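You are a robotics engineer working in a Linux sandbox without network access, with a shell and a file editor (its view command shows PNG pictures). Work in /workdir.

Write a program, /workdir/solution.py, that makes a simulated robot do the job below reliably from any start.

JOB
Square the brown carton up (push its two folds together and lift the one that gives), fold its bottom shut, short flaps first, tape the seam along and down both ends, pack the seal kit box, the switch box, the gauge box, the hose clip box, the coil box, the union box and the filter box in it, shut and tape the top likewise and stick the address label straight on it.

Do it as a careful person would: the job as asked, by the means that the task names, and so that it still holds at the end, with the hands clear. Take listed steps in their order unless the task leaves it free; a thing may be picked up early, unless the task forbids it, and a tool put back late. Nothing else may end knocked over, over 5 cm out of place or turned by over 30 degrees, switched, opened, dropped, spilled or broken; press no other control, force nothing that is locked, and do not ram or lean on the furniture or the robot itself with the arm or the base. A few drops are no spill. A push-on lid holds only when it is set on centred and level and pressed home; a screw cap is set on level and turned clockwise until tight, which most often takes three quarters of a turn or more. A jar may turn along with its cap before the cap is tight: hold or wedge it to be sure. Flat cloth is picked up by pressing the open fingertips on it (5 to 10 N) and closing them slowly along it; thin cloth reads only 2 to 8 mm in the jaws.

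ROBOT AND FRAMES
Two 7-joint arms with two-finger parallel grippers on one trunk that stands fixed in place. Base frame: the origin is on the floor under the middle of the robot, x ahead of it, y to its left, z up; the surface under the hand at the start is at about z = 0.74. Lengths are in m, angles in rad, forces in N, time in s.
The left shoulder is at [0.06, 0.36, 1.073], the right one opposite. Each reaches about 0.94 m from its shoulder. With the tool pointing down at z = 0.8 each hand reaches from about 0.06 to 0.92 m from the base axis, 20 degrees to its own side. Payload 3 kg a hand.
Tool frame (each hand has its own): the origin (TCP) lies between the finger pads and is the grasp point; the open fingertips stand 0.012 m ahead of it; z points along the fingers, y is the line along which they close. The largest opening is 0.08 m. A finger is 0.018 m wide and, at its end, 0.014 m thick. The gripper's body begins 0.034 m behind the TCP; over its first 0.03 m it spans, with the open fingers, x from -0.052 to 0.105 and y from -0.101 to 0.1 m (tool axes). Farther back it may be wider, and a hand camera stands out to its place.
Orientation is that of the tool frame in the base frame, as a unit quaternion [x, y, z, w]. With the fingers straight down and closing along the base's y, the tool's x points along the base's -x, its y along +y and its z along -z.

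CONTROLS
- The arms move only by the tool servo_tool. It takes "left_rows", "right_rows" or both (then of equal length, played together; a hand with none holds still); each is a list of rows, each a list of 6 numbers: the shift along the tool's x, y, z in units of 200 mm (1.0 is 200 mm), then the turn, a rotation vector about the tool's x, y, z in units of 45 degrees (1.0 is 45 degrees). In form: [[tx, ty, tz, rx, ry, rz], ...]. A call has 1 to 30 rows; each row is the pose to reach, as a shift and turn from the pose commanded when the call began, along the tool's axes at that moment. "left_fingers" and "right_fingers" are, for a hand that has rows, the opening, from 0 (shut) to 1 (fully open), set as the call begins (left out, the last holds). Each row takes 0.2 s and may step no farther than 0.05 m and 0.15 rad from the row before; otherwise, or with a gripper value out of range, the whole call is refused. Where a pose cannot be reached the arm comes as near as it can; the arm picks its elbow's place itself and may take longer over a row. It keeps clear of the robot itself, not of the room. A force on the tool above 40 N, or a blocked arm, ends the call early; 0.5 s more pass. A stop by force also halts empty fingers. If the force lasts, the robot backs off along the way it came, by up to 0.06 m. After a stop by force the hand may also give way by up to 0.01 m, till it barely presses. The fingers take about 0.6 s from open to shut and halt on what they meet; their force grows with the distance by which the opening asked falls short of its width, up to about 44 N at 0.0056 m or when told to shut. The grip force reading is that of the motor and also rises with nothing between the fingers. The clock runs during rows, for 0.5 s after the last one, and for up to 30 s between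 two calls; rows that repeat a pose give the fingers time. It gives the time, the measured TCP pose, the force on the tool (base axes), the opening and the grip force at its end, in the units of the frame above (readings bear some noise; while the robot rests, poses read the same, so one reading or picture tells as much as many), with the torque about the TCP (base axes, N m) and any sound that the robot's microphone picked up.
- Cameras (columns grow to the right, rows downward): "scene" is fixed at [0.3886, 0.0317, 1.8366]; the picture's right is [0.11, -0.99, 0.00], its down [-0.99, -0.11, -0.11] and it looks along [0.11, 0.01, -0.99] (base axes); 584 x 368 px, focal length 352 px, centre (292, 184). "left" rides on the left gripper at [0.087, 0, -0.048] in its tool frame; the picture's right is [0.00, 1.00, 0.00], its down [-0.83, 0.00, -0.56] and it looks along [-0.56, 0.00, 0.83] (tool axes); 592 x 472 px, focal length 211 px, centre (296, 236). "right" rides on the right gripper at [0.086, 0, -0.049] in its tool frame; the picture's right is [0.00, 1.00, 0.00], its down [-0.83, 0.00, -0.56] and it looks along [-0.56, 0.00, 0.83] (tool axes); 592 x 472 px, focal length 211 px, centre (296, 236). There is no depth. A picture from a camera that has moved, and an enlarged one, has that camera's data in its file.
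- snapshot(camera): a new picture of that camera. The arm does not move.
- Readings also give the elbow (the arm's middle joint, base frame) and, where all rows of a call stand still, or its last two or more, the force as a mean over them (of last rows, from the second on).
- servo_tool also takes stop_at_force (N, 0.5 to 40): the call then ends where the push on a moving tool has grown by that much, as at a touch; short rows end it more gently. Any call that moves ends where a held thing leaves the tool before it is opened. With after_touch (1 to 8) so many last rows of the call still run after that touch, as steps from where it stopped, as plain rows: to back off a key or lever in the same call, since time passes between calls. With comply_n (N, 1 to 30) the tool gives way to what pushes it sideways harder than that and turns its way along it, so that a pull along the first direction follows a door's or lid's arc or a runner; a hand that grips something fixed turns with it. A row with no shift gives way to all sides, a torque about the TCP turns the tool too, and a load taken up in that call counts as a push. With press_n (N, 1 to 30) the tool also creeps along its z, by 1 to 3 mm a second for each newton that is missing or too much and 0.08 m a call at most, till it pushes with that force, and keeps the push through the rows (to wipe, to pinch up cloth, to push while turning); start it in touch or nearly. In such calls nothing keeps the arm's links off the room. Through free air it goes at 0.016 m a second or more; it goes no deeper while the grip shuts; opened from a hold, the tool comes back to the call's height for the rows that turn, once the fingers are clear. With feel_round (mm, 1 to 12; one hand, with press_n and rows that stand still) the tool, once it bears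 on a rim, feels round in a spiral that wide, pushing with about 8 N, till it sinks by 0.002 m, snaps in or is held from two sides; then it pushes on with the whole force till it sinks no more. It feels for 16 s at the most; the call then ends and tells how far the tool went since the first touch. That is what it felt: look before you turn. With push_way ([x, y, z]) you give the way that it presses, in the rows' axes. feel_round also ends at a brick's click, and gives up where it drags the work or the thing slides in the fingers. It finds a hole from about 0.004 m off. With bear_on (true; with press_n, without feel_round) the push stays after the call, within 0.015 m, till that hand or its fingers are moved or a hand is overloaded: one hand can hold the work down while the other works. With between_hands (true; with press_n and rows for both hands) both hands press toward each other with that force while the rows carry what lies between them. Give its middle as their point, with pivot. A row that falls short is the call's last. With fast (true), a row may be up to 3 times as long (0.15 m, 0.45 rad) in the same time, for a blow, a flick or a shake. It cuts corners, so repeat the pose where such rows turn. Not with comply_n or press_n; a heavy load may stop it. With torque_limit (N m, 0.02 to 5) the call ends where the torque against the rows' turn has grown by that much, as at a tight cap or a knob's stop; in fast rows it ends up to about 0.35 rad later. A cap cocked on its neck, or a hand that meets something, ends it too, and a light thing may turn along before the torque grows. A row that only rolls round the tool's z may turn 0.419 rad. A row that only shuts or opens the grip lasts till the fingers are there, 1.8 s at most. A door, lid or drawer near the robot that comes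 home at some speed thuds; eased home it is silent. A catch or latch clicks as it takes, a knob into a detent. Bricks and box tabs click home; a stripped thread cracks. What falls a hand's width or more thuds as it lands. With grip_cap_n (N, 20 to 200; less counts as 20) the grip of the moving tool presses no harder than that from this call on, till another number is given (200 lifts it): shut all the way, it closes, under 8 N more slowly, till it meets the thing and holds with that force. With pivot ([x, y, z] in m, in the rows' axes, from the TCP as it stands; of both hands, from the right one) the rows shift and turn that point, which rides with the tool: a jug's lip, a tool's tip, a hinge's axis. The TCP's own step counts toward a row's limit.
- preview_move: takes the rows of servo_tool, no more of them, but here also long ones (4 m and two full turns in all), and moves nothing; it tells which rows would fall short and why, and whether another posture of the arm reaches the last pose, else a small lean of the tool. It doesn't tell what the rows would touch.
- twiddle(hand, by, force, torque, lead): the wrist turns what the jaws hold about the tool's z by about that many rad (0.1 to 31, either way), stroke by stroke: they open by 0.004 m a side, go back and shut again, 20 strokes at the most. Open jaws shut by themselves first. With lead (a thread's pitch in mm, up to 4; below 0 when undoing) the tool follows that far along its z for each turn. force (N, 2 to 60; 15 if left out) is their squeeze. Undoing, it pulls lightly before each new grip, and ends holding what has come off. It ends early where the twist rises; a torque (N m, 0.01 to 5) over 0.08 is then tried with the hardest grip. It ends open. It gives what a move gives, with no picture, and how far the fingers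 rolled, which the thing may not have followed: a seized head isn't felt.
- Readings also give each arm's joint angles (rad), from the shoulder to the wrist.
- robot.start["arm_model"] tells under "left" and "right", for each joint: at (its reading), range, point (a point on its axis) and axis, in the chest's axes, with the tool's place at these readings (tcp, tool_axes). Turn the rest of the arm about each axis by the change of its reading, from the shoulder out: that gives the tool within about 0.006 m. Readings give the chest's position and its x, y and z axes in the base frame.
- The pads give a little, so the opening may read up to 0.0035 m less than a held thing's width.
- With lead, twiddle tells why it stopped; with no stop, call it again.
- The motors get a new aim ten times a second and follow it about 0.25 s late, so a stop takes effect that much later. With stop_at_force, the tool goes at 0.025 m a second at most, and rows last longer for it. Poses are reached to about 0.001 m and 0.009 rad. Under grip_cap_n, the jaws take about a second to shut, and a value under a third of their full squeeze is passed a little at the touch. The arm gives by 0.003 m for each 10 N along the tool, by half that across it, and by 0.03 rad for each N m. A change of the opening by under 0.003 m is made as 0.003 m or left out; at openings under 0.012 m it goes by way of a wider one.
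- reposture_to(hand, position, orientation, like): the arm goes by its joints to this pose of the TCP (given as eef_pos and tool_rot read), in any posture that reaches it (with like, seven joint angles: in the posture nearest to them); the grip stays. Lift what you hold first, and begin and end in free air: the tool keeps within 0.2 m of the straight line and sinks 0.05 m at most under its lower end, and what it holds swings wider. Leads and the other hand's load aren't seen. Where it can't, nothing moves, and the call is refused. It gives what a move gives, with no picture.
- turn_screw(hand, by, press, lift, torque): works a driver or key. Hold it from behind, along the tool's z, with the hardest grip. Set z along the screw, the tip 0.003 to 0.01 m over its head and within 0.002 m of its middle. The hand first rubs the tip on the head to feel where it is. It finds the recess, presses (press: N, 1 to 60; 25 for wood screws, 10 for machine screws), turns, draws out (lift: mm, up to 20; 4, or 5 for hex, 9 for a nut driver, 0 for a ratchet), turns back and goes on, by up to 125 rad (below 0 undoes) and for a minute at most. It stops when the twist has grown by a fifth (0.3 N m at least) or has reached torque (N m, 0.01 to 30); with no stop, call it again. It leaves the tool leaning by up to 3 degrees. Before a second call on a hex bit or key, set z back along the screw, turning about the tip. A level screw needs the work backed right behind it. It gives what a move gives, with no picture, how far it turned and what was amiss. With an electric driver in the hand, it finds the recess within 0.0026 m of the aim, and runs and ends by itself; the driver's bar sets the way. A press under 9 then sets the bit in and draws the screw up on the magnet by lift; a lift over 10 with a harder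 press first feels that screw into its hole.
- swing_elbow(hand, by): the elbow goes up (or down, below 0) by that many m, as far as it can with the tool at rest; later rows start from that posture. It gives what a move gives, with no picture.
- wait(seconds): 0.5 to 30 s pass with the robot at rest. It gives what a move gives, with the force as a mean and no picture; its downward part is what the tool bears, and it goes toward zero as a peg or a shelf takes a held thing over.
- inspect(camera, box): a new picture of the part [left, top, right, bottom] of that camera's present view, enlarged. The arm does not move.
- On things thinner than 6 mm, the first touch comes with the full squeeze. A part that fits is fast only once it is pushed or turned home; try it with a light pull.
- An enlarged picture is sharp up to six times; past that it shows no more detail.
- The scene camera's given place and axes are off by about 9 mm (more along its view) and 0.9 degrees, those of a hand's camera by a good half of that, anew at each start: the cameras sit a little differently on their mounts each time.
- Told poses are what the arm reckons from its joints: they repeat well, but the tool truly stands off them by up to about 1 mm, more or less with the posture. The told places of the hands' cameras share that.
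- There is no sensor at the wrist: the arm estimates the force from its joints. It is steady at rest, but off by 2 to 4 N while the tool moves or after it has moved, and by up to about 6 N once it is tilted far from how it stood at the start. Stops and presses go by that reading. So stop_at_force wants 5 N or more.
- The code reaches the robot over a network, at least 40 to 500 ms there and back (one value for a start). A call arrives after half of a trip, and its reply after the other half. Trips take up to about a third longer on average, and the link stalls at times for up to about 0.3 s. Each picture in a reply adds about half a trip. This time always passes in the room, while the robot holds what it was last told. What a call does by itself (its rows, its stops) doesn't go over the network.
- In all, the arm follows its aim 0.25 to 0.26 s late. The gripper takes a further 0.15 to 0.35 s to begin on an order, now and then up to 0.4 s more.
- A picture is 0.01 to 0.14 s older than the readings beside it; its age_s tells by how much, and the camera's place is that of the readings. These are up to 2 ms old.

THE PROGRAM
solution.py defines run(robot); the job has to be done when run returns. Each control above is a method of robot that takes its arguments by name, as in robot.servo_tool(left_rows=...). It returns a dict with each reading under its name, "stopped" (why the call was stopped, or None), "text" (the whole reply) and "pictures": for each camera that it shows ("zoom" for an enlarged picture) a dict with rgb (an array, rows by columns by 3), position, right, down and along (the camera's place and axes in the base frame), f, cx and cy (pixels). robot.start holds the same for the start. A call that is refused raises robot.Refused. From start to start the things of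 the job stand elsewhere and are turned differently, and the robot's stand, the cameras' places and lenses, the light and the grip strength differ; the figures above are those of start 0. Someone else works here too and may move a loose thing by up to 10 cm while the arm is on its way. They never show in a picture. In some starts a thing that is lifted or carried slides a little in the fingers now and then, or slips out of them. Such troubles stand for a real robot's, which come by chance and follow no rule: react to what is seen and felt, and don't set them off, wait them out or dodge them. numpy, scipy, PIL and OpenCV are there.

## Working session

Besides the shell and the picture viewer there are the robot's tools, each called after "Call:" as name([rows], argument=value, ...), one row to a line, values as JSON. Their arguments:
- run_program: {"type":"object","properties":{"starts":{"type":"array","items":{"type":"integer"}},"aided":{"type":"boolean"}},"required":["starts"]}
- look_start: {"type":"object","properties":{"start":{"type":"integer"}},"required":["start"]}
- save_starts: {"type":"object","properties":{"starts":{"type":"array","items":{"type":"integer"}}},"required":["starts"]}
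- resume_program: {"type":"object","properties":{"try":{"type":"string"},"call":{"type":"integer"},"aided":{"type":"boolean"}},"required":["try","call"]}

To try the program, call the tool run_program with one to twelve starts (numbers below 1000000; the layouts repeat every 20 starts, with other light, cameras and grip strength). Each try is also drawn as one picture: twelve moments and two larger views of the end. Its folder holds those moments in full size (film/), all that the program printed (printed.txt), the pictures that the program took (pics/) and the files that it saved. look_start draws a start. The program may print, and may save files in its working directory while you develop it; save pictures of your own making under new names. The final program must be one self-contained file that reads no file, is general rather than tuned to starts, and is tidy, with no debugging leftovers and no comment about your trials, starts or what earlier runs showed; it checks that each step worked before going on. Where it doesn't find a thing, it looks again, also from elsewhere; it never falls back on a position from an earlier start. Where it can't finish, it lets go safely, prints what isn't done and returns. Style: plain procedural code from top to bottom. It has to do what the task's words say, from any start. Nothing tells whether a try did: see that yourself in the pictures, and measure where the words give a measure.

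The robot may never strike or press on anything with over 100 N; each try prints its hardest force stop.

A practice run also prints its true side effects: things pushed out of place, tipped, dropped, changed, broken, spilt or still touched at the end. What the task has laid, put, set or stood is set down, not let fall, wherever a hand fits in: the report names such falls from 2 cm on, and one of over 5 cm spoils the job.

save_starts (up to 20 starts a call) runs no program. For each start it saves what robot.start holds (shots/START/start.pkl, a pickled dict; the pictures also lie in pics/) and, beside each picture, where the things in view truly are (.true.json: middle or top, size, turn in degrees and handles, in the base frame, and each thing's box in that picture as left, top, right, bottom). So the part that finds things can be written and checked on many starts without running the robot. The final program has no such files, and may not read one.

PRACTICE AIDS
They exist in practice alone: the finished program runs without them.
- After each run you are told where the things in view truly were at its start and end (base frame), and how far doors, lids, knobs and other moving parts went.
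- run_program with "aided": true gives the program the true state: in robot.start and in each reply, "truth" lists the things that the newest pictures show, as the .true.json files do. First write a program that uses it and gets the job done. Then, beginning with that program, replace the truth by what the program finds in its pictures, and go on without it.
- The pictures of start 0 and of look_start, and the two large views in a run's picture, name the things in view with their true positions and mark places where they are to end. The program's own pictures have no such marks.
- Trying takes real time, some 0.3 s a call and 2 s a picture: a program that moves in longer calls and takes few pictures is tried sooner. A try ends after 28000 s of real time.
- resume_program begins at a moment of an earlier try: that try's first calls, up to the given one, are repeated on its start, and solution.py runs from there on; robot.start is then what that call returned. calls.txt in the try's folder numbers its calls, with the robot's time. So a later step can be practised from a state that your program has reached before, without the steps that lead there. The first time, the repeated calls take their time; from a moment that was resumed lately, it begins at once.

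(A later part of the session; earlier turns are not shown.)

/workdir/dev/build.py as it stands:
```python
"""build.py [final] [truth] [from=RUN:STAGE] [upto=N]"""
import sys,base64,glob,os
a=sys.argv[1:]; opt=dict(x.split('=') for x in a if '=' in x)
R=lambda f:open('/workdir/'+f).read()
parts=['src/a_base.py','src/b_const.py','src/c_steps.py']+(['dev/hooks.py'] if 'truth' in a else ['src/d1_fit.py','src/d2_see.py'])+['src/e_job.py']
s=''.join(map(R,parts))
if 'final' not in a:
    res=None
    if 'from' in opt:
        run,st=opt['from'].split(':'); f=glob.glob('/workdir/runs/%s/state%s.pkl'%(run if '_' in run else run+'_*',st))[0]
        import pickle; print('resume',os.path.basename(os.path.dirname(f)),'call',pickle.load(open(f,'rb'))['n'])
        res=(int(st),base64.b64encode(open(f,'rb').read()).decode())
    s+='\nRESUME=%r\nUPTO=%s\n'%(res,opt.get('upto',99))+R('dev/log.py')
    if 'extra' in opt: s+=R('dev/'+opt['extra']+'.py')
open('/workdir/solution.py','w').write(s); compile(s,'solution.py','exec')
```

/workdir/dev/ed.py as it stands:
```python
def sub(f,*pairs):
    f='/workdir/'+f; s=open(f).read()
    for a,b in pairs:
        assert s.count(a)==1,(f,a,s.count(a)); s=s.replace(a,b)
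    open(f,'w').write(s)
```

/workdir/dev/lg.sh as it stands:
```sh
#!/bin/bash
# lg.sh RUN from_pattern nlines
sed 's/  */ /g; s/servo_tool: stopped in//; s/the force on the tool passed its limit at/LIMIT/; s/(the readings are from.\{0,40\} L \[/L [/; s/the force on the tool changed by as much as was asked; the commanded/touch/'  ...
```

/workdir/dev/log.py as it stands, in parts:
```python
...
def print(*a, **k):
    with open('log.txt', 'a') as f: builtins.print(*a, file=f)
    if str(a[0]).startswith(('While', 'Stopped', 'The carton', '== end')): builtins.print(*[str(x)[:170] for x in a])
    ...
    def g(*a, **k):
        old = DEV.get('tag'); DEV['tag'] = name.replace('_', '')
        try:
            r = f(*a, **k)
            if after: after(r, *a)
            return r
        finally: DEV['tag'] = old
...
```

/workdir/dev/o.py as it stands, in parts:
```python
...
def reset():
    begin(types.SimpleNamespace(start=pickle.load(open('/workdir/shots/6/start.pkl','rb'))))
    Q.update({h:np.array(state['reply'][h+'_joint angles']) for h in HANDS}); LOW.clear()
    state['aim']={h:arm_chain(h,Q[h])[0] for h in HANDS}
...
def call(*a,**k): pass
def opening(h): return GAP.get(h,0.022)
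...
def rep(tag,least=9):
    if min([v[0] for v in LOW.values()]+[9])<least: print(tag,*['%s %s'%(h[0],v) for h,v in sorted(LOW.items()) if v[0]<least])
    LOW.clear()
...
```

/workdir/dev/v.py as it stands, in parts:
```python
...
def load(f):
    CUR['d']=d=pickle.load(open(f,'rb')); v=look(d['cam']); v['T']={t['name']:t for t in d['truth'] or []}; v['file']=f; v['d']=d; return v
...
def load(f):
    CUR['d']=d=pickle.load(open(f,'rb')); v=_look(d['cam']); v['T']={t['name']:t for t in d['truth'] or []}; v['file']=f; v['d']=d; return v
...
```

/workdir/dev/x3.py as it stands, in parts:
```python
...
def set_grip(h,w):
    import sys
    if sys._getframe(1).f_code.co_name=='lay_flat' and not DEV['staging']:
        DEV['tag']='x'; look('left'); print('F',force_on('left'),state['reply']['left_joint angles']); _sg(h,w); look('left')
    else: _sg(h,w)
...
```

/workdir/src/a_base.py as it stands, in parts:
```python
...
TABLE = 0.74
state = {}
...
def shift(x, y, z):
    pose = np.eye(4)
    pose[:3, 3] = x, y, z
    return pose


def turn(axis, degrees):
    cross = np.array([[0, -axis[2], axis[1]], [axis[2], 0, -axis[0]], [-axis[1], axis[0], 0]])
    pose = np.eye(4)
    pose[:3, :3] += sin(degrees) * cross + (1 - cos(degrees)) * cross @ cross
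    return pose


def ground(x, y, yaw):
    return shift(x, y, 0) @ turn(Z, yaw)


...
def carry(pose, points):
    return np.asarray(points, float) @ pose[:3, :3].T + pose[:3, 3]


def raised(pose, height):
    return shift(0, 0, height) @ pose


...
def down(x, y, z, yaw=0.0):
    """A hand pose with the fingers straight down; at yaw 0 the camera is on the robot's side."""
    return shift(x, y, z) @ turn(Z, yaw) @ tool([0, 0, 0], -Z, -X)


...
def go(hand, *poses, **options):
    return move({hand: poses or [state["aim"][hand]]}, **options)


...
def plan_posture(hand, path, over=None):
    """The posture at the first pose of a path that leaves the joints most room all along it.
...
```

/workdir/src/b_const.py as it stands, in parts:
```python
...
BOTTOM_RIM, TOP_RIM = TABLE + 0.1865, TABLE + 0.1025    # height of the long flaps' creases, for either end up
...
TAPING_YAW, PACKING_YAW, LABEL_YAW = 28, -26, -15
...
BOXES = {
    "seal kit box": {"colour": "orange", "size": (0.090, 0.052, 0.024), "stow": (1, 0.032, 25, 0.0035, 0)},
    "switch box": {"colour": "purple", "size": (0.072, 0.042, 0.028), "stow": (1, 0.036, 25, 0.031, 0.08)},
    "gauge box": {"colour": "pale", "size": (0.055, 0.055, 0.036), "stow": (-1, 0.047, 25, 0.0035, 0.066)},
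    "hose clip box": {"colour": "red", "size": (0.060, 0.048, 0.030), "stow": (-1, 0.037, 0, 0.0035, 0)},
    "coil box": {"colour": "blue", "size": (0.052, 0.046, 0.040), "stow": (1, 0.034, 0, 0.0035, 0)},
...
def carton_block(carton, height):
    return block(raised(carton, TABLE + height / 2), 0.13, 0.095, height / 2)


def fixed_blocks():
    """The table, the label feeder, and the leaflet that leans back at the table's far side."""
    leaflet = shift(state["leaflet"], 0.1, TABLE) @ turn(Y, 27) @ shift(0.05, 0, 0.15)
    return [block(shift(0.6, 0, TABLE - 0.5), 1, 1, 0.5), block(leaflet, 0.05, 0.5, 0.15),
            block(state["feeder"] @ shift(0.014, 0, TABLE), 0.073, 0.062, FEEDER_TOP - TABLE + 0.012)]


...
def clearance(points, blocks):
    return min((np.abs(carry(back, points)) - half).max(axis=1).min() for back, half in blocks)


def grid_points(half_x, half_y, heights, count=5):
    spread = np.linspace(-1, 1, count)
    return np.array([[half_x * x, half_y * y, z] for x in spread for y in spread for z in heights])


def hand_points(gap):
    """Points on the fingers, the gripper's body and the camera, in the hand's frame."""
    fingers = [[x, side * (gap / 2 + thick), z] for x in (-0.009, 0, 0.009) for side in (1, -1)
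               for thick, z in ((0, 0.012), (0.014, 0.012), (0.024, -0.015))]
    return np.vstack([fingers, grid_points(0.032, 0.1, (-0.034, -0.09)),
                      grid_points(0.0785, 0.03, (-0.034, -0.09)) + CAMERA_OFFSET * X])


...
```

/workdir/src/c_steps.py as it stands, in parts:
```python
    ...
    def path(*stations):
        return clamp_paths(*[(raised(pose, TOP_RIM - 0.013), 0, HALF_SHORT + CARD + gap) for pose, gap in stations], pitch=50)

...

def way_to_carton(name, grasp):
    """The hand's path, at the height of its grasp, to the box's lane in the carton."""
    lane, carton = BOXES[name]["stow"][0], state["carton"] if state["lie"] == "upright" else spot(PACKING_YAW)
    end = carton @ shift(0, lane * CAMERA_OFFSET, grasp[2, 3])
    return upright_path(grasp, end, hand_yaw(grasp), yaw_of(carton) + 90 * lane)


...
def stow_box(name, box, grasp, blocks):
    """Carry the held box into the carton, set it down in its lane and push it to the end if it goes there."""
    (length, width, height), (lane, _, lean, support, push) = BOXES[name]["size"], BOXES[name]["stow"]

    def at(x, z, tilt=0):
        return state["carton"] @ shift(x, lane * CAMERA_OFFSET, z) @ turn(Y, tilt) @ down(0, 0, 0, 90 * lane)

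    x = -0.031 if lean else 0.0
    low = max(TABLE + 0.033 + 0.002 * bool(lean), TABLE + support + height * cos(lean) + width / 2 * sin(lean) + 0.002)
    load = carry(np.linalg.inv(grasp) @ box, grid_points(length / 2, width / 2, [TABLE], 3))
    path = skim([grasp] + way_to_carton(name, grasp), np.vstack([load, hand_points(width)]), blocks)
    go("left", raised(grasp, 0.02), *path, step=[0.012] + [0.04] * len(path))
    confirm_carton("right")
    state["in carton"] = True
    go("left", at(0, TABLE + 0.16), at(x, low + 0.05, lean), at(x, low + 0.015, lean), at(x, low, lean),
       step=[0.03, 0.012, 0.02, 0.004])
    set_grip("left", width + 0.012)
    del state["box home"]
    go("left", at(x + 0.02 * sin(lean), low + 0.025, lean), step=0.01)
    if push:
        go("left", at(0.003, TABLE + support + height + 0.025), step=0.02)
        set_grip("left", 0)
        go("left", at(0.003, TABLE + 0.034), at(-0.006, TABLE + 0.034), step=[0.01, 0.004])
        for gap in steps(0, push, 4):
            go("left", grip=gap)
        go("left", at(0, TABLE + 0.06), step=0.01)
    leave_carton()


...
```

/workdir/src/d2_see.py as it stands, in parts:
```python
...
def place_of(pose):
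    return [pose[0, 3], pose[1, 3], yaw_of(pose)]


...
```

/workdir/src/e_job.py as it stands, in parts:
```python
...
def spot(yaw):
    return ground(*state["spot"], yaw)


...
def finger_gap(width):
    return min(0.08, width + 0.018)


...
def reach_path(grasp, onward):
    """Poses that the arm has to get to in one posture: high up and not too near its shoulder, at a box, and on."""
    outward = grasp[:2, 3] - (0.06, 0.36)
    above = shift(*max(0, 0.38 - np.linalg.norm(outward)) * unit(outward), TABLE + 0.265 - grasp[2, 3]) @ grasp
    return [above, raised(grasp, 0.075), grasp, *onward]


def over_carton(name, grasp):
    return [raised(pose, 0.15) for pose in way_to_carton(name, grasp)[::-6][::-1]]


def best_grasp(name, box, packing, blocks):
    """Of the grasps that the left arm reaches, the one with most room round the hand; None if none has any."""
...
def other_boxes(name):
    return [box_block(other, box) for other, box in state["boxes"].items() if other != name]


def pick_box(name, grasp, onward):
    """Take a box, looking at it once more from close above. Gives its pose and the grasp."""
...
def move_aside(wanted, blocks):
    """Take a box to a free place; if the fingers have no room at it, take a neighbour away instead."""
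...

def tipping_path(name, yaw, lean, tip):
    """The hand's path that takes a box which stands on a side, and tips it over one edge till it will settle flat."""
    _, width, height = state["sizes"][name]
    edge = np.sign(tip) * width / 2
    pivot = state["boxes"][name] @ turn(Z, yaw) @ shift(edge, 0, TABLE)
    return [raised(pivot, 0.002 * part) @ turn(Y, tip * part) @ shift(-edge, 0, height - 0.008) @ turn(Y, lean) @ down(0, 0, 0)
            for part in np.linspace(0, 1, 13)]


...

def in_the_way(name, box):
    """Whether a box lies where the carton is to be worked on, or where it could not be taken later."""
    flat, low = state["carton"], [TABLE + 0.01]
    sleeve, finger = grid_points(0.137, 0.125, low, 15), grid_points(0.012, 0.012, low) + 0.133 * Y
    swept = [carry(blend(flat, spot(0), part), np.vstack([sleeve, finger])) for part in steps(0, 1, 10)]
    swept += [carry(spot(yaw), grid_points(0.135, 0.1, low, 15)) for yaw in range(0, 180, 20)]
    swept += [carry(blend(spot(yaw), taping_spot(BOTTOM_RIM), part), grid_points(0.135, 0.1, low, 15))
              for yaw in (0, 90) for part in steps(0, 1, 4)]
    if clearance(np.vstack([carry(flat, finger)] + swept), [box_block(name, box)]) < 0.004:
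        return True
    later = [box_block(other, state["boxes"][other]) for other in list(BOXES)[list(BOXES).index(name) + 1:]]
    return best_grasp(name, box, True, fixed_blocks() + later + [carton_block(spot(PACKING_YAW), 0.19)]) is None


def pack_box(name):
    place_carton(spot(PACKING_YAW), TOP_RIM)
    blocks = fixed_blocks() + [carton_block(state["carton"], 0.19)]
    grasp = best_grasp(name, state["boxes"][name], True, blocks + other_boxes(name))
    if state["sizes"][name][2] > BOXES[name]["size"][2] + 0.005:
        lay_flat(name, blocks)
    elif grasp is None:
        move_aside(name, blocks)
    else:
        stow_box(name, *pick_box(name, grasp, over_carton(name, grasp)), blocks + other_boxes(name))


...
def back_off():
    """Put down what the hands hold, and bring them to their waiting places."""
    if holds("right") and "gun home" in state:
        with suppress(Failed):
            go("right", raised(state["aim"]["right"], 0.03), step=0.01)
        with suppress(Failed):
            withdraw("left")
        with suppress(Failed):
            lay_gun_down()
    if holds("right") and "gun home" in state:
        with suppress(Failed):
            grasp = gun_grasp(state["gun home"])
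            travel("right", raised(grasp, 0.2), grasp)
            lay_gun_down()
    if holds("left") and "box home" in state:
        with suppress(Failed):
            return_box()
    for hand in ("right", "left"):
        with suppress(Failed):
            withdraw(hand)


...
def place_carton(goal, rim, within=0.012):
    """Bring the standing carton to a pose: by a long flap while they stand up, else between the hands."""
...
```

View /tmp/m.png

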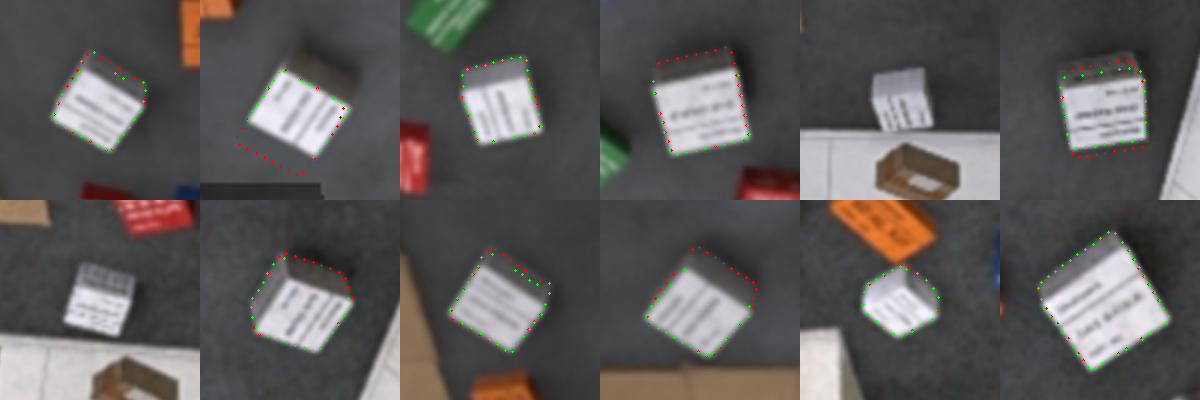

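```bash
cd /workdir && cat > /tmp/e.py <<'EOF'
exec(open('dev/ed.py').read())
s=open('src/e_job.py').read()
a=s.index('def tipping_path'); b=s.index('def in_the_way')
s=s[:a]+'''def on_a_side(name):
    return state["sizes"][name][2] > BOXES[name]["size"][2] + 0.005


def best_tipping(name, box, blocks):
    """The hand's path that takes a box which stands on a side and tips it till it will settle flat; None if none fits."""
    def tipping(yaw, lean, tip):
        edge = np.sign(tip) * width / 2
        return [box @ turn(Z, yaw) @ shift(edge, 0, TABLE + 0.002 * part) @ turn(Y, tip * part)
                @ shift(-edge, 0, height - 0.008) @ turn(Y, lean) @ down(0, 0, 0) for part in np.linspace(0, 1, 13)]

    length, width, height = state["sizes"][name]
    points = np.vstack([hand_points(finger_gap(length)), grid_points(0.06, 0.06, (-0.15, -0.21, -0.27))])
    paths = [tipping(yaw, lean, tip) for yaw in (90, 270) for lean, tip in ((-15, 60), (0, 60), (45, -60))]
    rated = [(plan_posture("left", reach_path(path[0], path[4::4]))[0], index) for index, path in enumerate(paths)
             if clearance(np.vstack([carry(pose, points) for pose in path]), blocks) > 0.004]
    slack, index = max(rated, default=(0, 0))
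    return paths[index] if slack > 0.04 else None


def lay_flat(name, path):
    correction = pick_box(name, path[0], path[4::4])[1] @ np.linalg.inv(path[0])
    del state["box home"]
    go("left", *[correction @ pose for pose in path[1:]])
    set_grip("left", finger_gap(opening("left")))
    state["sizes"][name] = BOXES[name]["size"]
    go("left", raised(state["aim"]["left"], 0.2), step=0.03)


'''+s[b:]
open('src/e_job.py','w').write(s)
sub('src/e_job.py',
('''    return best_grasp(name, box, True, fixed_blocks() + later + [carton_block(spot(PACKING_YAW), 0.19)]) is None
''','''    blocks = fixed_blocks() + later + [carton_block(spot(PACKING_YAW), 0.19)]
    return (best_tipping(name, box, blocks) if on_a_side(name) else best_grasp(name, box, True, blocks)) is None
'''),
('''    blocks = fixed_blocks() + [carton_block(state["carton"], 0.19)]
    grasp = best_grasp(name, state["boxes"][name], True, blocks + other_boxes(name))
    if state["sizes"][name][2] > BOXES[name]["size"][2] + 0.005:
        lay_flat(name, blocks)
    elif grasp is None:
        move_aside(name, blocks)
    else:
        stow_box(name, *pick_box(name, grasp, over_carton(name, grasp)), blocks + other_boxes(name))
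''','''    box, fixed = state["boxes"][name], fixed_blocks() + [carton_block(state["carton"], 0.19)]
    blocks = fixed + other_boxes(name)
    way = best_tipping(name, box, blocks) if on_a_side(name) else best_grasp(name, box, True, blocks)
    if way is None:
        move_aside(name, fixed)
    elif on_a_side(name):
        lay_flat(name, way)
    else:
        stow_box(name, *pick_box(name, way, over_carton(name, way)), blocks)
'''))
EOF
python3 /tmp/e.py; cat > /tmp/t.py <<'EOF'
exec(open('/workdir/dev/o.py').read())
rng=np.random.default_rng(1); n=[0,0,0,0]; t0=time.time()
for run in ('098_start18','098_start12','098_start13','098_start14'):
  for trial in range(6):
    s=pickle.load(open('runs/%s/state7.pkl'%run,'rb'))['state']; reset(); state.update({k:v for k,v in s.items() if k not in('aim','arms','chest')})
    names=list(BOXES); i=rng.integers(1,7); name=names[i]
    if name=='filter box': name='gauge box'; i=2
    for o in names[:i]: del state['boxes'][o]
    L,W,H=BOXES[name]['size']; state['sizes'][name]=(L,H,W)
    while True:
        box=ground(state['spot'][0]+rng.uniform(-0.1,0.2),state['spot'][1]+rng.uniform(0.17,0.35),rng.uniform(0,180))
        if clearance(carry(box,grid_points(L/2,H/2,[TABLE+0.01])),other_boxes(name)+fixed_blocks()[1:]+[carton_block(state['carton'],0.19)])>0.003: break
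    state['boxes'][name]=box; fixed=fixed_blocks()+[carton_block(state['carton'],0.19)]
    for k in range(3):
        if best_tipping(name,state['boxes'][name],fixed+other_boxes(name)) is not None: n[k]+=1; break
        try: move_aside(name,fixed)
        except Failed as e: print(run,name,np.array(place_of(box)),e); n[3]+=1; break
    else: print(run,name,'stuck',np.array(place_of(state['boxes'][name]))); n[3]+=1
print(n,time.time()-t0)
EOF
python3 /tmp/t.py
```

```text
[10, 14, 0, 0] 43.03500485420227
```

```bash
cd /workdir && python3 dev/build.py && cat dev/brief.sh
```

```text
#!/bin/bash
# brief.sh RUN : unusual lines of all starts of a run
for d in /workdir/runs/$1_start*; do echo "--- $(basename $d)"; /workdir/dev/lg.sh $(basename $d) 'stage 0' 9999 ${2:-170} | awk '/^== stage/{s=$3} /LIMIT|REFUSED|ASTRAY|force |follow|wide|not inside|False|left the|thud|tilt|short/{print s": "$0}' | head -${3:-14}; done
```

Call:
run_program(starts=[32,34,39,24,21,23], aided=true)

```text
start 32: the program ran to its end; ended at 1156 s after 451 calls; force stops 0; side effects: none; picture: runs/105_start32/film.png
truly, at the start (base frame, m): brown carton middle [0.673, -0.098, 0.742], turned -83.0 degrees; seal kit box middle [0.482, 0.257, 0.752], turned -90.0 degrees; brown carton inside top [0.629, -0.103, 0.828], turned -83.0 degrees; switch box middle [0.578, 0.32, 0.754], turned -121.0 degrees; gauge box middle [0.542, 0.139, 0.758], turned -127.0 degrees; hose clip box middle [0.675, 0.122, 0.755], turned 163.0 degrees; coil box middle [0.675, 0.215, 0.76], turned 165.0 degrees; union box middle [0.771, 0.207, 0.753], turned 114.0 degrees; filter box middle [0.673, 0.291, 0.759], turned 1.0 degrees; address label middle [0.909, -0.309, 0.815],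 turned -98.0 degrees; brown carton front bottom flap middle [0.58, -0.109, 0.742], turned to 0.0 degrees (shut 90.0, open 0.0); brown carton back bottom flap middle [0.6, -0.278, 0.752], turned to 0.0 degrees (shut 90.0, open 0.0); brown carton left bottom flap middle [0.579, -0.074, 0.749], turned to 0.0 degrees (shut 90.0, open 0.0); brown carton back wall middle [0.693, -0.267, 0.752], turned to 178.0 degrees (shut 90.0, open 0.0); brown carton left wall middle [0.669, -0.063, 0.749], turned to 2.0 degrees (shut 90.0, open 0.0); leaflet middle [0.973, 0.107, 0.873], turned -89.0 degrees
truly, at the end (base frame, m): brown carton middle [0.542, -0.169, 0.792], turned 166.0 degrees; address label middle [0.577, -0.044, 0.845], turned -105.0 degrees; brown carton front top flap middle [0.552, -0.128, 0.843], turned to 90.0 degrees (shut 90.0, open 0.0); brown carton right top flap middle [0.486, -0.065, 0.839], turned to 89.7 degrees (shut 90.0, open 0.0); brown carton back top flap middle [0.571, -0.042, 0.843], turned to 90.0 degrees (shut 90.0, open 0.0); brown carton back wall middle [0.582, -0.001, 0.792], turned to 91.0 degrees (shut 90.0, open 0.0); brown carton right wall middle [0.444, -0.055, 0.792], turned to 89.0 degrees (shut 90.0, open 0.0); brown carton left top flap middle [0.638, -0.105, 0.839], turned to 89.7 degrees (shut 90.0, open 0.0)
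truly, parts that move: brown carton front bottom flap turns from 90 (shut) to 0 (open) degrees: 0 at the start, -0.3 to 90.3 on the way, 90 at the end; brown carton back bottom flap turns from 90 (shut) to 0 (open) degrees: 0 at the start, 0 to 90.3 on the way, 90 at the end; brown carton left bottom flap turns from 90 (shut) to 0 (open) degrees: 0 at the start, 0 to 147.4 on the way, 89.7 at the end; brown carton back wall turns from 90 (shut) to 0 (open) degrees: 178 at the start, 45 to 178 on the way, 91 at the end; brown carton left wall turns from 90 (shut) to 0 (open) degrees: 2 at the start, 2 to 90.7 on the way, 89 at the end; brown carton left top flap turns from 90 (shut) to 0 (open) degrees: 0 at the start, 0 to 107 on the way, 89.7 at the end; brown carton front top flap turns from 90 (shut) to 0 (open) degrees: 0 at the start, -0.6 to 90.3 on the way, 90 at the end; brown carton back top flap turns from 90 (shut) to 0 (open) degrees: 0 at the start, -1.3 to 90.3 on the way, 90 at the end
The carton is packed, taped and labelled.
== end: call 451 t=1152

start 34: the program ran to its end; ended at 978 s after 469 calls; force stops 0; side effects: none; picture: runs/105_start34/film.png
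truly, at the start (base frame, m): brown carton middle [0.553, 0.011, 0.742], turned -91.0 degrees; seal kit box middle [0.536, 0.5, 0.752], turned 119.0 degrees; brown carton inside top [0.509, 0.011, 0.828], turned -91.0 degrees; switch box middle [0.55, 0.246, 0.754], turned -59.0 degrees; gauge box middle [0.778, 0.226, 0.758], turned -169.0 degrees; hose clip box middle [0.443, 0.237, 0.755], turned 67.0 degrees; coil box middle [0.663, 0.438, 0.76], turned 40.0 degrees; union box middle [0.764, 0.391, 0.753], turned 114.0 degrees; filter box middle [0.545, 0.393, 0.759], turned 160.0 degrees; address label middle [0.914, -0.21, 0.815], turned -103.0 degrees; brown carton back bottom flap middle [0.458, -0.158, 0.752], turned to 0.0 degrees (shut 90.0, open 0.0); brown carton back wall middle [0.552, -0.159, 0.752], turned to 178.0 degrees (shut 90.0, open 0.0); brown carton right bottom flap middle [0.462, -0.193, 0.745], turned to -0.0 degrees (shut 90.0, open 0.0); brown carton right wall middle [0.552, -0.194, 0.745], turned to 2.0 degrees (shut 90.0, open 0.0); brown carton back top flap middle [0.646, -0.16, 0.752], turned to 0.0 degrees (shut 90.0, open 0.0); brown carton front bottom flap middle [0.46, 0.012, 0.742], turned to 0.0 degrees (shut 90.0, open 0.0)
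truly, at the end (base frame, m): brown carton middle [0.531, -0.166, 0.792], turned 165.0 degrees; address label middle [0.566, -0.038, 0.845], turned -105.0 degrees; brown carton front top flap middle [0.542, -0.124, 0.843], turned to 90.0 degrees (shut 90.0, open 0.0); brown carton right top flap middle [0.477, -0.062, 0.839], turned to 89.8 degrees (shut 90.0, open 0.0); brown carton back top flap middle [0.564, -0.04, 0.843], turned to 90.0 degrees (shut 90.0, open 0.0); brown carton right wall middle [0.435, -0.051, 0.792], turned to 89.7 degrees (shut 90.0, open 0.0); blue tape gun middle [0.586, -0.404, 0.769], turned 6.0 degrees; brown carton back wall middle [0.575, 0.002, 0.792], turned to 90.3 degrees (shut 90.0, open 0.0)
truly, parts that move: brown carton back bottom flap turns from 90 (shut) to 0 (open) degrees: 0 at the start, 0 to 90.3 on the way, 90 at the end; brown carton back wall turns from 90 (shut) to 0 (open) degrees: 178 at the start, 45 to 178 on the way, 90.3 at the end; brown carton right bottom flap turns from 90 (shut) to 0 (open) degrees: -0 at the start, -0 to 145.4 on the way, 89.7 at the end; brown carton right wall turns from 90 (shut) to 0 (open) degrees: 2 at the start, 2 to 135 on the way, 89.7 at the end; brown carton back top flap turns from 90 (shut) to 0 (open) degrees: 0 at the start, -0.3 to 90.3 on the way, 90 at the end; brown carton front bottom flap turns from 90 (shut) to 0 (open) degrees: 0 at the start, -0.2 to 90.3 on the way, 90 at the end; brown carton right top flap turns from 90 (shut) to 0 (open) degrees: -0 at the start, -0 to 107.6 on the way, 89.8 at the end; brown carton left bottom flap turns from 90 (shut) to 0 (open) degrees: 0 at the start, 0 to 150.4 on the way, 89.7 at the end
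While trying to pack the gauge box: the fingers came down on something at the gauge box.
The carton is packed, taped and labelled.
== end: call 469 t=976

start 39: the program ran to its end; ended at 902 s after 395 calls; force stops 0; side effects: none; picture: runs/105_start39/film.png
truly, at the start (base frame, m): brown carton middle [0.56, -0.115, 0.742], turned -90.0 degrees; seal kit box middle [0.672, 0.067, 0.752], turned 10.0 degrees; brown carton inside top [0.515, -0.115, 0.828], turned -90.0 degrees; switch box middle [0.764, 0.155, 0.754], turned 130.0 degrees; gauge box middle [0.538, 0.081, 0.758], turned 50.0 degrees; hose clip box middle [0.768, -0.054, 0.755], turned 43.0 degrees; coil box middle [0.525, 0.282, 0.76], turned -58.0 degrees; union box middle [0.624, 0.231, 0.753], turned 87.0 degrees; filter box middle [0.393, 0.048, 0.759], turned -176.0 degrees; address label middle [0.79, -0.4, 0.815], turned -90.0 degrees; brown carton back wall middle [0.56, -0.285, 0.752], turned to 178.0 degrees (shut 90.0, open 0.0); brown carton back bottom flap middle [0.466, -0.285, 0.752], turned to 0.0 degrees (shut 90.0, open 0.0); brown carton right wall middle [0.56, -0.32, 0.745], turned to 2.0 degrees (shut 90.0, open 0.0); brown carton right bottom flap middle [0.47, -0.32, 0.745], turned to -0.0 degrees (shut 90.0, open 0.0); brown carton front bottom flap middle [0.466, -0.115, 0.742], turned to 0.0 degrees (shut 90.0, open 0.0); brown carton back top flap middle [0.654, -0.285, 0.752], turned to 0.0 degrees (shut 90.0, open 0.0)
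truly, at the end (base frame, m): brown carton middle [0.537, -0.101, 0.792], turned -26.0 degrees; switch box middle [0.432, -0.107, 0.785], turned -117.0 degrees; union box middle [0.512, -0.149, 0.797], turned 63.0 degrees; filter box middle [0.421, -0.013, 0.759], turned -174.0 degrees; address label middle [0.79, -0.4, 0.815], turned -90.0 degrees; brown carton back top flap middle [0.46, -0.257, 0.887], turned to 0.3 degrees (shut 90.0, open 0.0); brown carton left top flap middle [0.39, -0.125, 0.882], turned to 0.1 degrees (shut 90.0, open 0.0); brown carton front top flap middle [0.537, -0.101, 0.886], turned to 0.0 degrees (shut 90.0, open 0.0); brown carton right top flap middle [0.608, -0.233, 0.883], turned to 0.0 degrees (shut 90.0, open 0.0); brown carton back wall middle [0.46, -0.257, 0.793], turned to 90.3 degrees (shut 90.0, open 0.0); brown carton left wall middle [0.39, -0.125, 0.793], turned to 89.7 degrees (shut 90.0, open 0.0); blue tape gun middle [0.58, -0.552, 0.769], turned 5.0 degrees
truly, parts that move: brown carton back wall turns from 90 (shut) to 0 (open) degrees: 178 at the start, 45.2 to 178 on the way, 90.3 at the end; brown carton back bottom flap turns from 90 (shut) to 0 (open) degrees: 0 at the start, 0 to 90.3 on the way, 89.9 at the end; brown carton right wall turns from 90 (shut) to 0 (open) degrees: 2 at the start, 2 to 134.8 on the way, 89.7 at the end; brown carton right bottom flap turns from 90 (shut) to 0 (open) degrees: -0 at the start, -0 to 145.1 on the way, 89.8 at the end; brown carton front bottom flap turns from 90 (shut) to 0 (open) degrees: 0 at the start, -0.1 to 90.3 on the way, 90.1 at the end; brown carton back top flap turns from 90 (shut) to 0 (open) degrees: 0 at the start, 0 to 1 on the way, 0.3 at the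 end; brown carton left bottom flap turns from 90 (shut) to 0 (open) degrees: 0 at the start, 0 to 146.5 on the way, 89.8 at the end; brown carton left wall turns from 90 (shut) to 0 (open) degrees: 2 at the start, 2 to 90.6 on the way, 89.7 at the end
While trying to pack the filter box: the fingers did not close on the filter box.
While trying to pack the filter box: no room to grasp the filter box.
While trying to pack the filter box: no room to grasp the filter box.
While trying to pack the filter box: no room to grasp the filter box.
While trying to pack the filter box: no room to grasp the filter box.
While trying to pack the filter box: no room to grasp the filter box.
While trying to pack the filter box: no room to grasp the filter box.
While trying to pack the filter box: no room to grasp the filter box.
While trying to pack the filter box: no room to grasp the filter box.
Stopped: could not pack the filter box. Not done: packing the boxes, folding the top shut, taping the top, sticking the label on.
== end: call 395 t=902

start 24: the program ran to its end; ended at 943 s after 452 calls; force stops 0; side effects: none; picture: runs/105_start24/film.png
truly, at the start (base frame, m): brown carton middle [0.5, -0.015, 0.742], turned -95.0 degrees; seal kit box middle [0.465, 0.316, 0.752], turned 63.0 degrees; brown carton inside top [0.456, -0.012, 0.828], turned -95.0 degrees; switch box middle [0.785, 0.271, 0.754], turned 169.0 degrees; gauge box middle [0.638, 0.275, 0.758], turned -153.0 degrees; hose clip box middle [0.606, 0.169, 0.755], turned -90.0 degrees; coil box middle [0.518, 0.174, 0.76], turned -174.0 degrees; union box middle [0.765, 0.069, 0.753], turned -164.0 degrees; filter box middle [0.592, 0.367, 0.759], turned -102.0 degrees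; address label middle [0.876, -0.304, 0.815], turned -85.0 degrees; brown carton back top flap middle [0.58, -0.193, 0.752], turned to 0.0 degrees (shut 90.0, open 0.0); brown carton back wall middle [0.486, -0.185, 0.752], turned to 178.0 degrees (shut 90.0, open 0.0); brown carton back bottom flap middle [0.393, -0.177, 0.752], turned to 0.0 degrees (shut 90.0, open 0.0); brown carton front top flap middle [0.594, -0.023, 0.742], turned to 0.0 degrees (shut 90.0, open 0.0); blue tape gun middle [0.579, -0.453, 0.769], turned 5.0 degrees; brown carton left top flap middle [0.593, 0.012, 0.749], turned to 0.0 degrees (shut 90.0, open 0.0)
truly, at the end (base frame, m): brown carton middle [0.533, -0.168, 0.792], turned 165.0 degrees; address label middle [0.573, -0.043, 0.845], turned -105.0 degrees; brown carton front top flap middle [0.544, -0.126, 0.843], turned to 90.0 degrees (shut 90.0, open 0.0); brown carton right top flap middle [0.478, -0.063, 0.839], turned to 89.7 degrees (shut 90.0, open 0.0); brown carton back top flap middle [0.564, -0.041, 0.843], turned to 90.0 degrees (shut 90.0, open 0.0); brown carton right wall middle [0.436, -0.053, 0.792], turned to 89.4 degrees (shut 90.0, open 0.0); brown carton back wall middle [0.575, 0.001, 0.792], turned to 90.6 degrees (shut 90.0, open 0.0); blue tape gun middle [0.582, -0.454, 0.769], turned 5.0 degrees
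truly, parts that move: brown carton back top flap turns from 90 (shut) to 0 (open) degrees: 0 at the start, 0 to 90.3 on the way, 90 at the end; brown carton back wall turns from 90 (shut) to 0 (open) degrees: 178 at the start, 45.5 to 178 on the way, 90.6 at the end; brown carton back bottom flap turns from 90 (shut) to 0 (open) degrees: 0 at the start, 0 to 90.3 on the way, 90 at the end; brown carton front top flap turns from 90 (shut) to 0 (open) degrees: 0 at the start, -1.1 to 90.3 on the way, 90 at the end; brown carton left top flap turns from 90 (shut) to 0 (open) degrees: 0 at the start, 0 to 107.6 on the way, 89.7 at the end; brown carton left wall turns from 90 (shut) to 0 (open) degrees: 2 at the start, 2 to 134.5 on the way, 89.4 at the end; brown carton front bottom flap turns from 90 (shut) to 0 (open) degrees: 0 at the start, -0.2 to 90.3 on the way, 90 at the end; brown carton left bottom flap turns from 90 (shut) to 0 (open) degrees: 0 at the start, 0 to 148.9 on the way, 89.7 at the end
The carton is packed, taped and labelled.
== end: call 452 t=942

start 21: the program ran to its end; ended at 987 s after 468 calls; force stops 0; side effects: none; picture: runs/105_start21/film.png
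truly, at the start (base frame, m): brown carton middle [0.503, -0.036, 0.742], turned -105.0 degrees; seal kit box middle [0.502, 0.355, 0.752], turned 0.0 degrees; brown carton inside top [0.46, -0.024, 0.828], turned -105.0 degrees; switch box middle [0.323, 0.167, 0.754], turned 148.0 degrees; gauge box middle [0.664, 0.155, 0.758], turned 162.0 degrees; hose clip box middle [0.496, 0.222, 0.755], turned -80.0 degrees; coil box middle [0.328, 0.295, 0.76], turned -174.0 degrees; union box middle [0.6, 0.339, 0.753], turned -118.0 degrees; filter box middle [0.402, 0.265, 0.759], turned -173.0 degrees; address label middle [0.707, -0.284, 0.815], turned -75.0 degrees; brown carton front top flap middle [0.594, -0.06, 0.742], turned to 0.0 degrees (shut 90.0, open 0.0); brown carton back top flap middle [0.551, -0.224, 0.752], turned to 0.0 degrees (shut 90.0, open 0.0); brown carton left top flap middle [0.599, -0.025, 0.749], turned to 0.0 degrees (shut 90.0, open 0.0); label feeder middle [0.732, -0.277, 0.777], turned -75.0 degrees; brown carton back wall middle [0.46, -0.2, 0.752], turned to 178.0 degrees (shut 90.0, open 0.0); brown carton left wall middle [0.512, -0.002, 0.749], turned to 2.0 degrees (shut 90.0, open 0.0)
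truly, at the end (base frame, m): brown carton middle [0.53, -0.168, 0.792], turned 165.0 degrees; address label middle [0.567, -0.045, 0.845], turned -105.0 degrees; brown carton front top flap middle [0.541, -0.126, 0.843], turned to 90.0 degrees (shut 90.0, open 0.0); brown carton right top flap middle [0.475, -0.063, 0.839], turned to 89.8 degrees (shut 90.0, open 0.0); blue tape gun middle [0.484, -0.453, 0.769], turned 5.0 degrees; brown carton back top flap middle [0.561, -0.041, 0.843], turned to 90.1 degrees (shut 90.0, open 0.0); brown carton right wall middle [0.434, -0.053, 0.792], turned to 89.2 degrees (shut 90.0, open 0.0)
truly, parts that move: brown carton front top flap turns from 90 (shut) to 0 (open) degrees: 0 at the start, -0.7 to 90.3 on the way, 90 at the end; brown carton back top flap turns from 90 (shut) to 0 (open) degrees: 0 at the start, -0.3 to 90.3 on the way, 90.1 at the end; brown carton left top flap turns from 90 (shut) to 0 (open) degrees: 0 at the start, 0 to 108 on the way, 89.8 at the end; brown carton back wall turns from 90 (shut) to 0 (open) degrees: 178 at the start, 45 to 178 on the way, 90.8 at the end; brown carton left wall turns from 90 (shut) to 0 (open) degrees: 2 at the start, 2 to 90.3 on the way, 89.2 at the end; brown carton back bottom flap turns from 90 (shut) to 0 (open) degrees: 0 at the start, 0 to 90.3 on the way, 90 at the end; brown carton front bottom flap turns from 90 (shut) to 0 (open) degrees: 0 at the start, 0 to 90.3 on the way, 90 at the end; brown carton left bottom flap turns from 90 (shut) to 0 (open) degrees: 0 at the start, 0 to 148.7 on the way, 89.7 at the end
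The carton is packed, taped and labelled.
== end: call 467 t=986

start 23: the program ran to its end; ended at 1216 s after 500 calls; force stops 1, the hardest at 40 N; side effects: none; picture: runs/105_start23/film.png
truly, at the start (base frame, m): brown carton middle [0.5, -0.174, 0.742], turned -75.0 degrees; seal kit box middle [0.415, 0.274, 0.752], turned -107.0 degrees; brown carton inside top [0.457, -0.185, 0.828], turned -75.0 degrees; switch box middle [0.432, 0.058, 0.754], turned -55.0 degrees; gauge box middle [0.643, 0.316, 0.758], turned -11.0 degrees; hose clip box middle [0.456, 0.167, 0.755], turned 72.0 degrees; coil box middle [0.549, 0.216, 0.76], turned 95.0 degrees; union box middle [0.622, 0.15, 0.753], turned 87.0 degrees; filter box middle [0.56, 0.132, 0.759], turned 83.0 degrees; address label middle [0.778, -0.44, 0.815], turned -74.0 degrees; brown carton back wall middle [0.544, -0.338, 0.752], turned to 178.0 degrees (shut 90.0, open 0.0); brown carton back bottom flap middle [0.453, -0.362, 0.752], turned to 0.0 degrees (shut 90.0, open 0.0); brown carton back top flap middle [0.635, -0.314, 0.752], turned to 0.0 degrees (shut 90.0, open 0.0); brown carton front bottom flap middle [0.41, -0.198, 0.742], turned to 0.0 degrees (shut 90.0, open 0.0); brown carton left wall middle [0.491, -0.14, 0.749], turned to 2.0 degrees (shut 90.0, open 0.0); brown carton left bottom flap middle [0.404, -0.163, 0.749], turned to 0.0 degrees (shut 90.0, open 0.0)
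truly, at the end (base frame, m): brown carton middle [0.521, -0.166, 0.792], turned 166.0 degrees; address label middle [0.559, -0.042, 0.845], turned -104.0 degrees; brown carton front top flap middle [0.532, -0.124, 0.843], turned to 90.0 degrees (shut 90.0, open 0.0); brown carton right top flap middle [0.466, -0.062, 0.839], turned to 89.8 degrees (shut 90.0, open 0.0); brown carton back top flap middle [0.552, -0.039, 0.843], turned to 90.1 degrees (shut 90.0, open 0.0); brown carton right wall middle [0.424, -0.052, 0.792], turned to 89.6 degrees (shut 90.0, open 0.0); brown carton back wall middle [0.563, 0.003, 0.792], turned to 90.4 degrees (shut 90.0, open 0.0)
truly, parts that move: brown carton back wall turns from 90 (shut) to 0 (open) degrees: 178 at the start, 45 to 178 on the way, 90.4 at the end; brown carton back bottom flap turns from 90 (shut) to 0 (open) degrees: 0 at the start, 0 to 90.3 on the way, 90 at the end; brown carton back top flap turns from 90 (shut) to 0 (open) degrees: 0 at the start, 0 to 90.3 on the way, 90.1 at the end; brown carton front bottom flap turns from 90 (shut) to 0 (open) degrees: 0 at the start, -0.2 to 90.3 on the way, 90 at the end; brown carton left wall turns from 90 (shut) to 0 (open) degrees: 2 at the start, 2 to 135 on the way, 89.6 at the end; brown carton left bottom flap turns from 90 (shut) to 0 (open) degrees: 0 at the start, 0 to 146.4 on the way, 89.7 at the end; brown carton left top flap turns from 90 (shut) to 0 (open) degrees: 0 at the start, 0 to 106.8 on the way, 89.8 at the end; brown carton front top flap turns from 90 (shut) to 0 (open) degrees: 0 at the start, -0.4 to 90.3 on the way, 90 at the end
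While trying to pack the switch box: stopped in row 8 (left hand): the held thing left the tool; the commanded pose is now the measured one.
While trying to pack the coil box: stopped in row 7 (left hand): the held thing left the tool; the commanded pose is now the measured one.
The carton is packed, taped and labelled.
== end: call 499 t=1213
```

```bash
cd /workdir; dev/brief.sh 105 190 6; dev/lg.sh 105_start39 'stage 1' 6 150; dev/lg.sh 105_start39 'stage 7' 12 150; ls runs/105_start39 | grep -E 'confirmbox' | tail -2
```

```text
--- 105_start21
10:  REFUSED reposture_to right [ 0.578 -0.146 1.055] (it found no way there; nothing moved)
--- 105_start23
0:  REFUSED reposture_to left [ 0.466 -0.245 1.04 ] (it found no way there; nothing moved)
2:  call 45 force left 29 at [0.4686, -0.0503, 0.754]
7:  call 221 t=562  row 8 (left hand): the held thing left the tool; the commanded pose is now the measured o L [0.4355, 0.0353, 0.9205] [-0.3, 1.5, 0.2] R [0.3899, -0.4498, 1.1603] [-1.7, 0.0,
7:  not inside switch box
7:  call 296 t=712  row 7 (left hand): the held thing left the tool; the commanded pose is now the measured o L [0.5389, 0.1718, 0.8403] [-1.9, 0.5, 0.7] R [0.3901, -0.4498, 1.1599] [-0.9, -0.8
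7:  call 297 t=715  row 9 (left hand): LIMIT 40 N L [0.5471, 0.2232, 0.7922] [-2.8, -0.1, 6.4] R [0.39, -0.4501, 1.1599] [-0.7, -0.8, 1.2]
--- 105_start24
--- 105_start32
7:  follow 223 moved 5.0 mm 0.1 deg
7:  follow 245 moved 4.4 mm 0.1 deg
7:  follow 253 moved 4.1 mm 0.3 deg
7:  follow 268 moved 4.1 mm 0.2 deg
7:  follow 302 moved 4.2 mm 0.2 deg
--- 105_start34
7:  not inside gauge box
--- 105_start39
7:  not inside filter box
7:  not inside filter box
7:  not inside filter box
7:  not inside filter box
7:  not inside filter box
7:  not inside filter box
== stage 1 making room: call 27 t=42
 switch box [ 0.765 0.155 129.939] err [ 1.2 -0.4] -0.1
 hose clip box [ 0.769 -0.054 43.118] err [ 1. -0.2] 0.1
== stage 2 squaring the carton up: call 53 t=110
 carton lying [ 0.5 -0.184 -0.05 ] rack 89.4 [ 0. -1. 0. -1.] share 0.91 err [-0.4 -1. ] -0.0
== stage 3 standing it bottom up: call 71 t=176
 carton bottom up [ 0.5 -0.181 89.746] rack 90.6 [-1. 1. -0. -1.] share 0.89 err [87.5 -1.4] -0.3
== stage 7 packing the boxes: call 214 t=538
 seal kit box [ 0.674 0.067 10.287] err [ 1.9 -0.1] 0.3
 switch box [ 0.455 0.194 129.706] err [ 1.8 -1.2] -0.3
 gauge box [ 0.539 0.08 49.637] err [ 1.4 -1. ] -0.4
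 hose clip box [ 0.498 0.39 43.362] err [1.4 0.6] 0.4
 coil box [ 0.526 0.281 121.308] err [ 1. -1.] -0.7
 union box [ 0.625 0.231 86.973] err [0.9 0.4] -0.0
 filter box [0.394 0.047 3.672] err [ 0.7 -1. ] -0.3
 not inside filter box
 not inside filter box
 not inside filter box
 not inside filter box
 not inside filter box
v303_confirmbox_left.pkl
v317_confirmbox_left.pkl
```

```bash
cd /workdir && cat > /tmp/e.py <<'EOF'
exec(open('dev/ed.py').read())
sub('src/e_job.py',
('''    if way is None:
        move_aside(name, fixed)
    elif''','''    if way is None:
        if best_grasp(name, box, False, blocks) is None and clearance([[*box[:2, 3], TABLE]], fixed[-1:]) < 0.11:
            away = shift(0, 0.09 * np.sign(state["spot"][1] - box[1, 3]), 0)
            fixed[-1] = carton_block(place_carton(away @ spot(PACKING_YAW), TOP_RIM), 0.19)
        move_aside(name, fixed)
    elif'''),
('''def pack_box(name):
''','''def pack_box(name):
    """Stow a box, or first make that possible: lay it flat, take it to a free place, or draw the carton away from it."""
'''),
('''    """Put down what the hands hold, and bring them to their waiting places."""
''','''    """Put down what the hands hold, and bring them to their waiting places."""
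    call("wait", seconds=1.5)
'''))
EOF
python3 /tmp/e.py; cat > /tmp/t.py <<'EOF'
exec(open('/workdir/dev/o.py').read())
def see_carton(g):
    state['carton']=list(g.values())[0]; return 'upright'
rng=np.random.default_rng(2); n=[0]*5; t0=time.time()
for run in ('105_start39','105_start32','105_start21','105_start34'):
  for trial in range(6):
    s=pickle.load(open('runs/%s/state7.pkl'%run,'rb'))['state']; reset(); state.update({k:v for k,v in s.items() if k not in('aim','arms','chest')})
    names=list(BOXES); i=rng.integers(0,7); name=names[i]
    if trial==0 and '39' in run: i=6; name=names[6]
    for o in names[:i]: del state['boxes'][o]
    L,W,H=BOXES[name]['size']
    while True:
        box=state['carton']@ground(rng.uniform(-0.13,0.16),rng.uniform(0.11,0.17),rng.uniform(0,180))
        if trial==0 and '39' in run: box=ground(0.421,-0.013,6); break
        if clearance(carry(box,grid_points(L/2,W/2,[TABLE+0.01])),other_boxes(name)+fixed_blocks()[1:]+[carton_block(state['carton'],0.19)])>-0.004: break
    state['boxes'][name]=box; done=[]; stow_box=lambda *a:done.append(1)
    for k in range(4):
        try: pack_box(name)
        except Failed as e: print(run,name,np.array(place_of(box)),e); n[4]+=1; break
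        if done: n[k]+=1; break
    else: print(run,name,'stuck',np.array(place_of(state['boxes'][name]))); n[4]+=1
    rep(run+name,0.03)
print(n,time.time()-t0)
EOF
python3 /tmp/t.py
```

```text
105_start32 filter box [ 0.73 -0.12 98.23] there is no free place for the filter box
105_start32 gauge box [  0.72  -0.1  126.22] there is no free place for the gauge box
105_start32 hose clip box [ 0.7  -0.1  98.01] there is no free place for the hose clip box
[6, 15, 0, 0, 3] 141.64904141426086
```

```bash
cd /workdir && cat > /tmp/t2.py <<'EOF'
exec(open('/workdir/dev/o.py').read())
s=pickle.load(open('runs/105_start32/state7.pkl','rb'))['state']; reset(); state.update({k:v for k,v in s.items() if k not in('aim','arms','chest')})
name='filter box'
for o in list(BOXES)[:6]: del state['boxes'][o]
box=state['boxes'][name]=ground(0.73,-0.12,98.2)
print(state['spot'],state['edge'],state['side'],state['leaflet'])
for c in (spot(PACKING_YAW),shift(0,-0.09,0)@spot(PACKING_YAW)):
  state['carton']=c
  g=best_grasp(name,box,False,fixed_blocks()+[carton_block(c,0.19)])
  if g is None: print(None); continue
  print(g, plan_posture("left", reach_path(g, [])))
  for x,y in ((0.5,0.25),(0.6,0.25),(0.7,0.2),(0.6,0.12),(0.7,0.1)):
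    way=shift(x-0.73,y+0.12,0); print(x,y,plan_posture("left", reach_path(g, [way@g])),in_the_way(name,way@box))
EOF
python3 /tmp/t2.py
```

```text
(0.54, -0.18) 0.4120000000000002 0.5480000000000009 0.8800000000000006
None
[[ 0.96  0.14  0.26  0.73]
 [ 0.14 -0.99  0.04 -0.12]
 [ 0.26  0.   -0.97  0.77]
 [ 0.    0.    0.    1.  ]] (np.float64(0.19075017189856033), array([ 0.65,  0.97,  0.03,  0.79, -0.23,  1.2 , -2.27]))
0.5 0.25 (np.float64(0.19075017189856033), array([ 0.65,  0.97,  0.03,  0.79, -0.23,  1.2 , -2.27])) True
0.6 0.25 (np.float64(0.19075017189856033), array([ 0.65,  0.97,  0.03,  0.79, -0.23,  1.2 , -2.27])) True
0.7 0.2 (np.float64(0.19075017189856033), array([ 0.65,  0.97,  0.03,  0.79, -0.23,  1.2 , -2.27])) True
0.6 0.12 (np.float64(0.19075017189856033), array([ 0.65,  0.97,  0.03,  0.79, -0.23,  1.2 , -2.27])) True
0.7 0.1 (np.float64(0.19075017189856033), array([ 0.65,  0.97,  0.03,  0.79, -0.23,  1.2 , -2.27])) True
```

```bash
cd /workdir && cat > /tmp/e.py <<'EOF'
exec(open('dev/ed.py').read())
sub('src/c_steps.py',
('def way_to_carton(name, grasp):','def way_to_carton(name, grasp, carton):'),
('''    lane, carton = BOXES[name]["stow"][0], state["carton"] if state["lie"] == "upright" else spot(PACKING_YAW)
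''','''    lane = BOXES[name]["stow"][0]
'''),
('way_to_carton(name, grasp), np.vstack','way_to_carton(name, grasp, state["carton"]), np.vstack'))
sub('src/e_job.py',('way_to_carton(name, grasp)[::-6]','way_to_carton(name, grasp, spot(PACKING_YAW))[::-6]'))
EOF
python3 /tmp/e.py; python3 /tmp/t.py; python3 dev/build.py
```

```text
[6, 18, 0, 0, 0] 79.47384572029114
```

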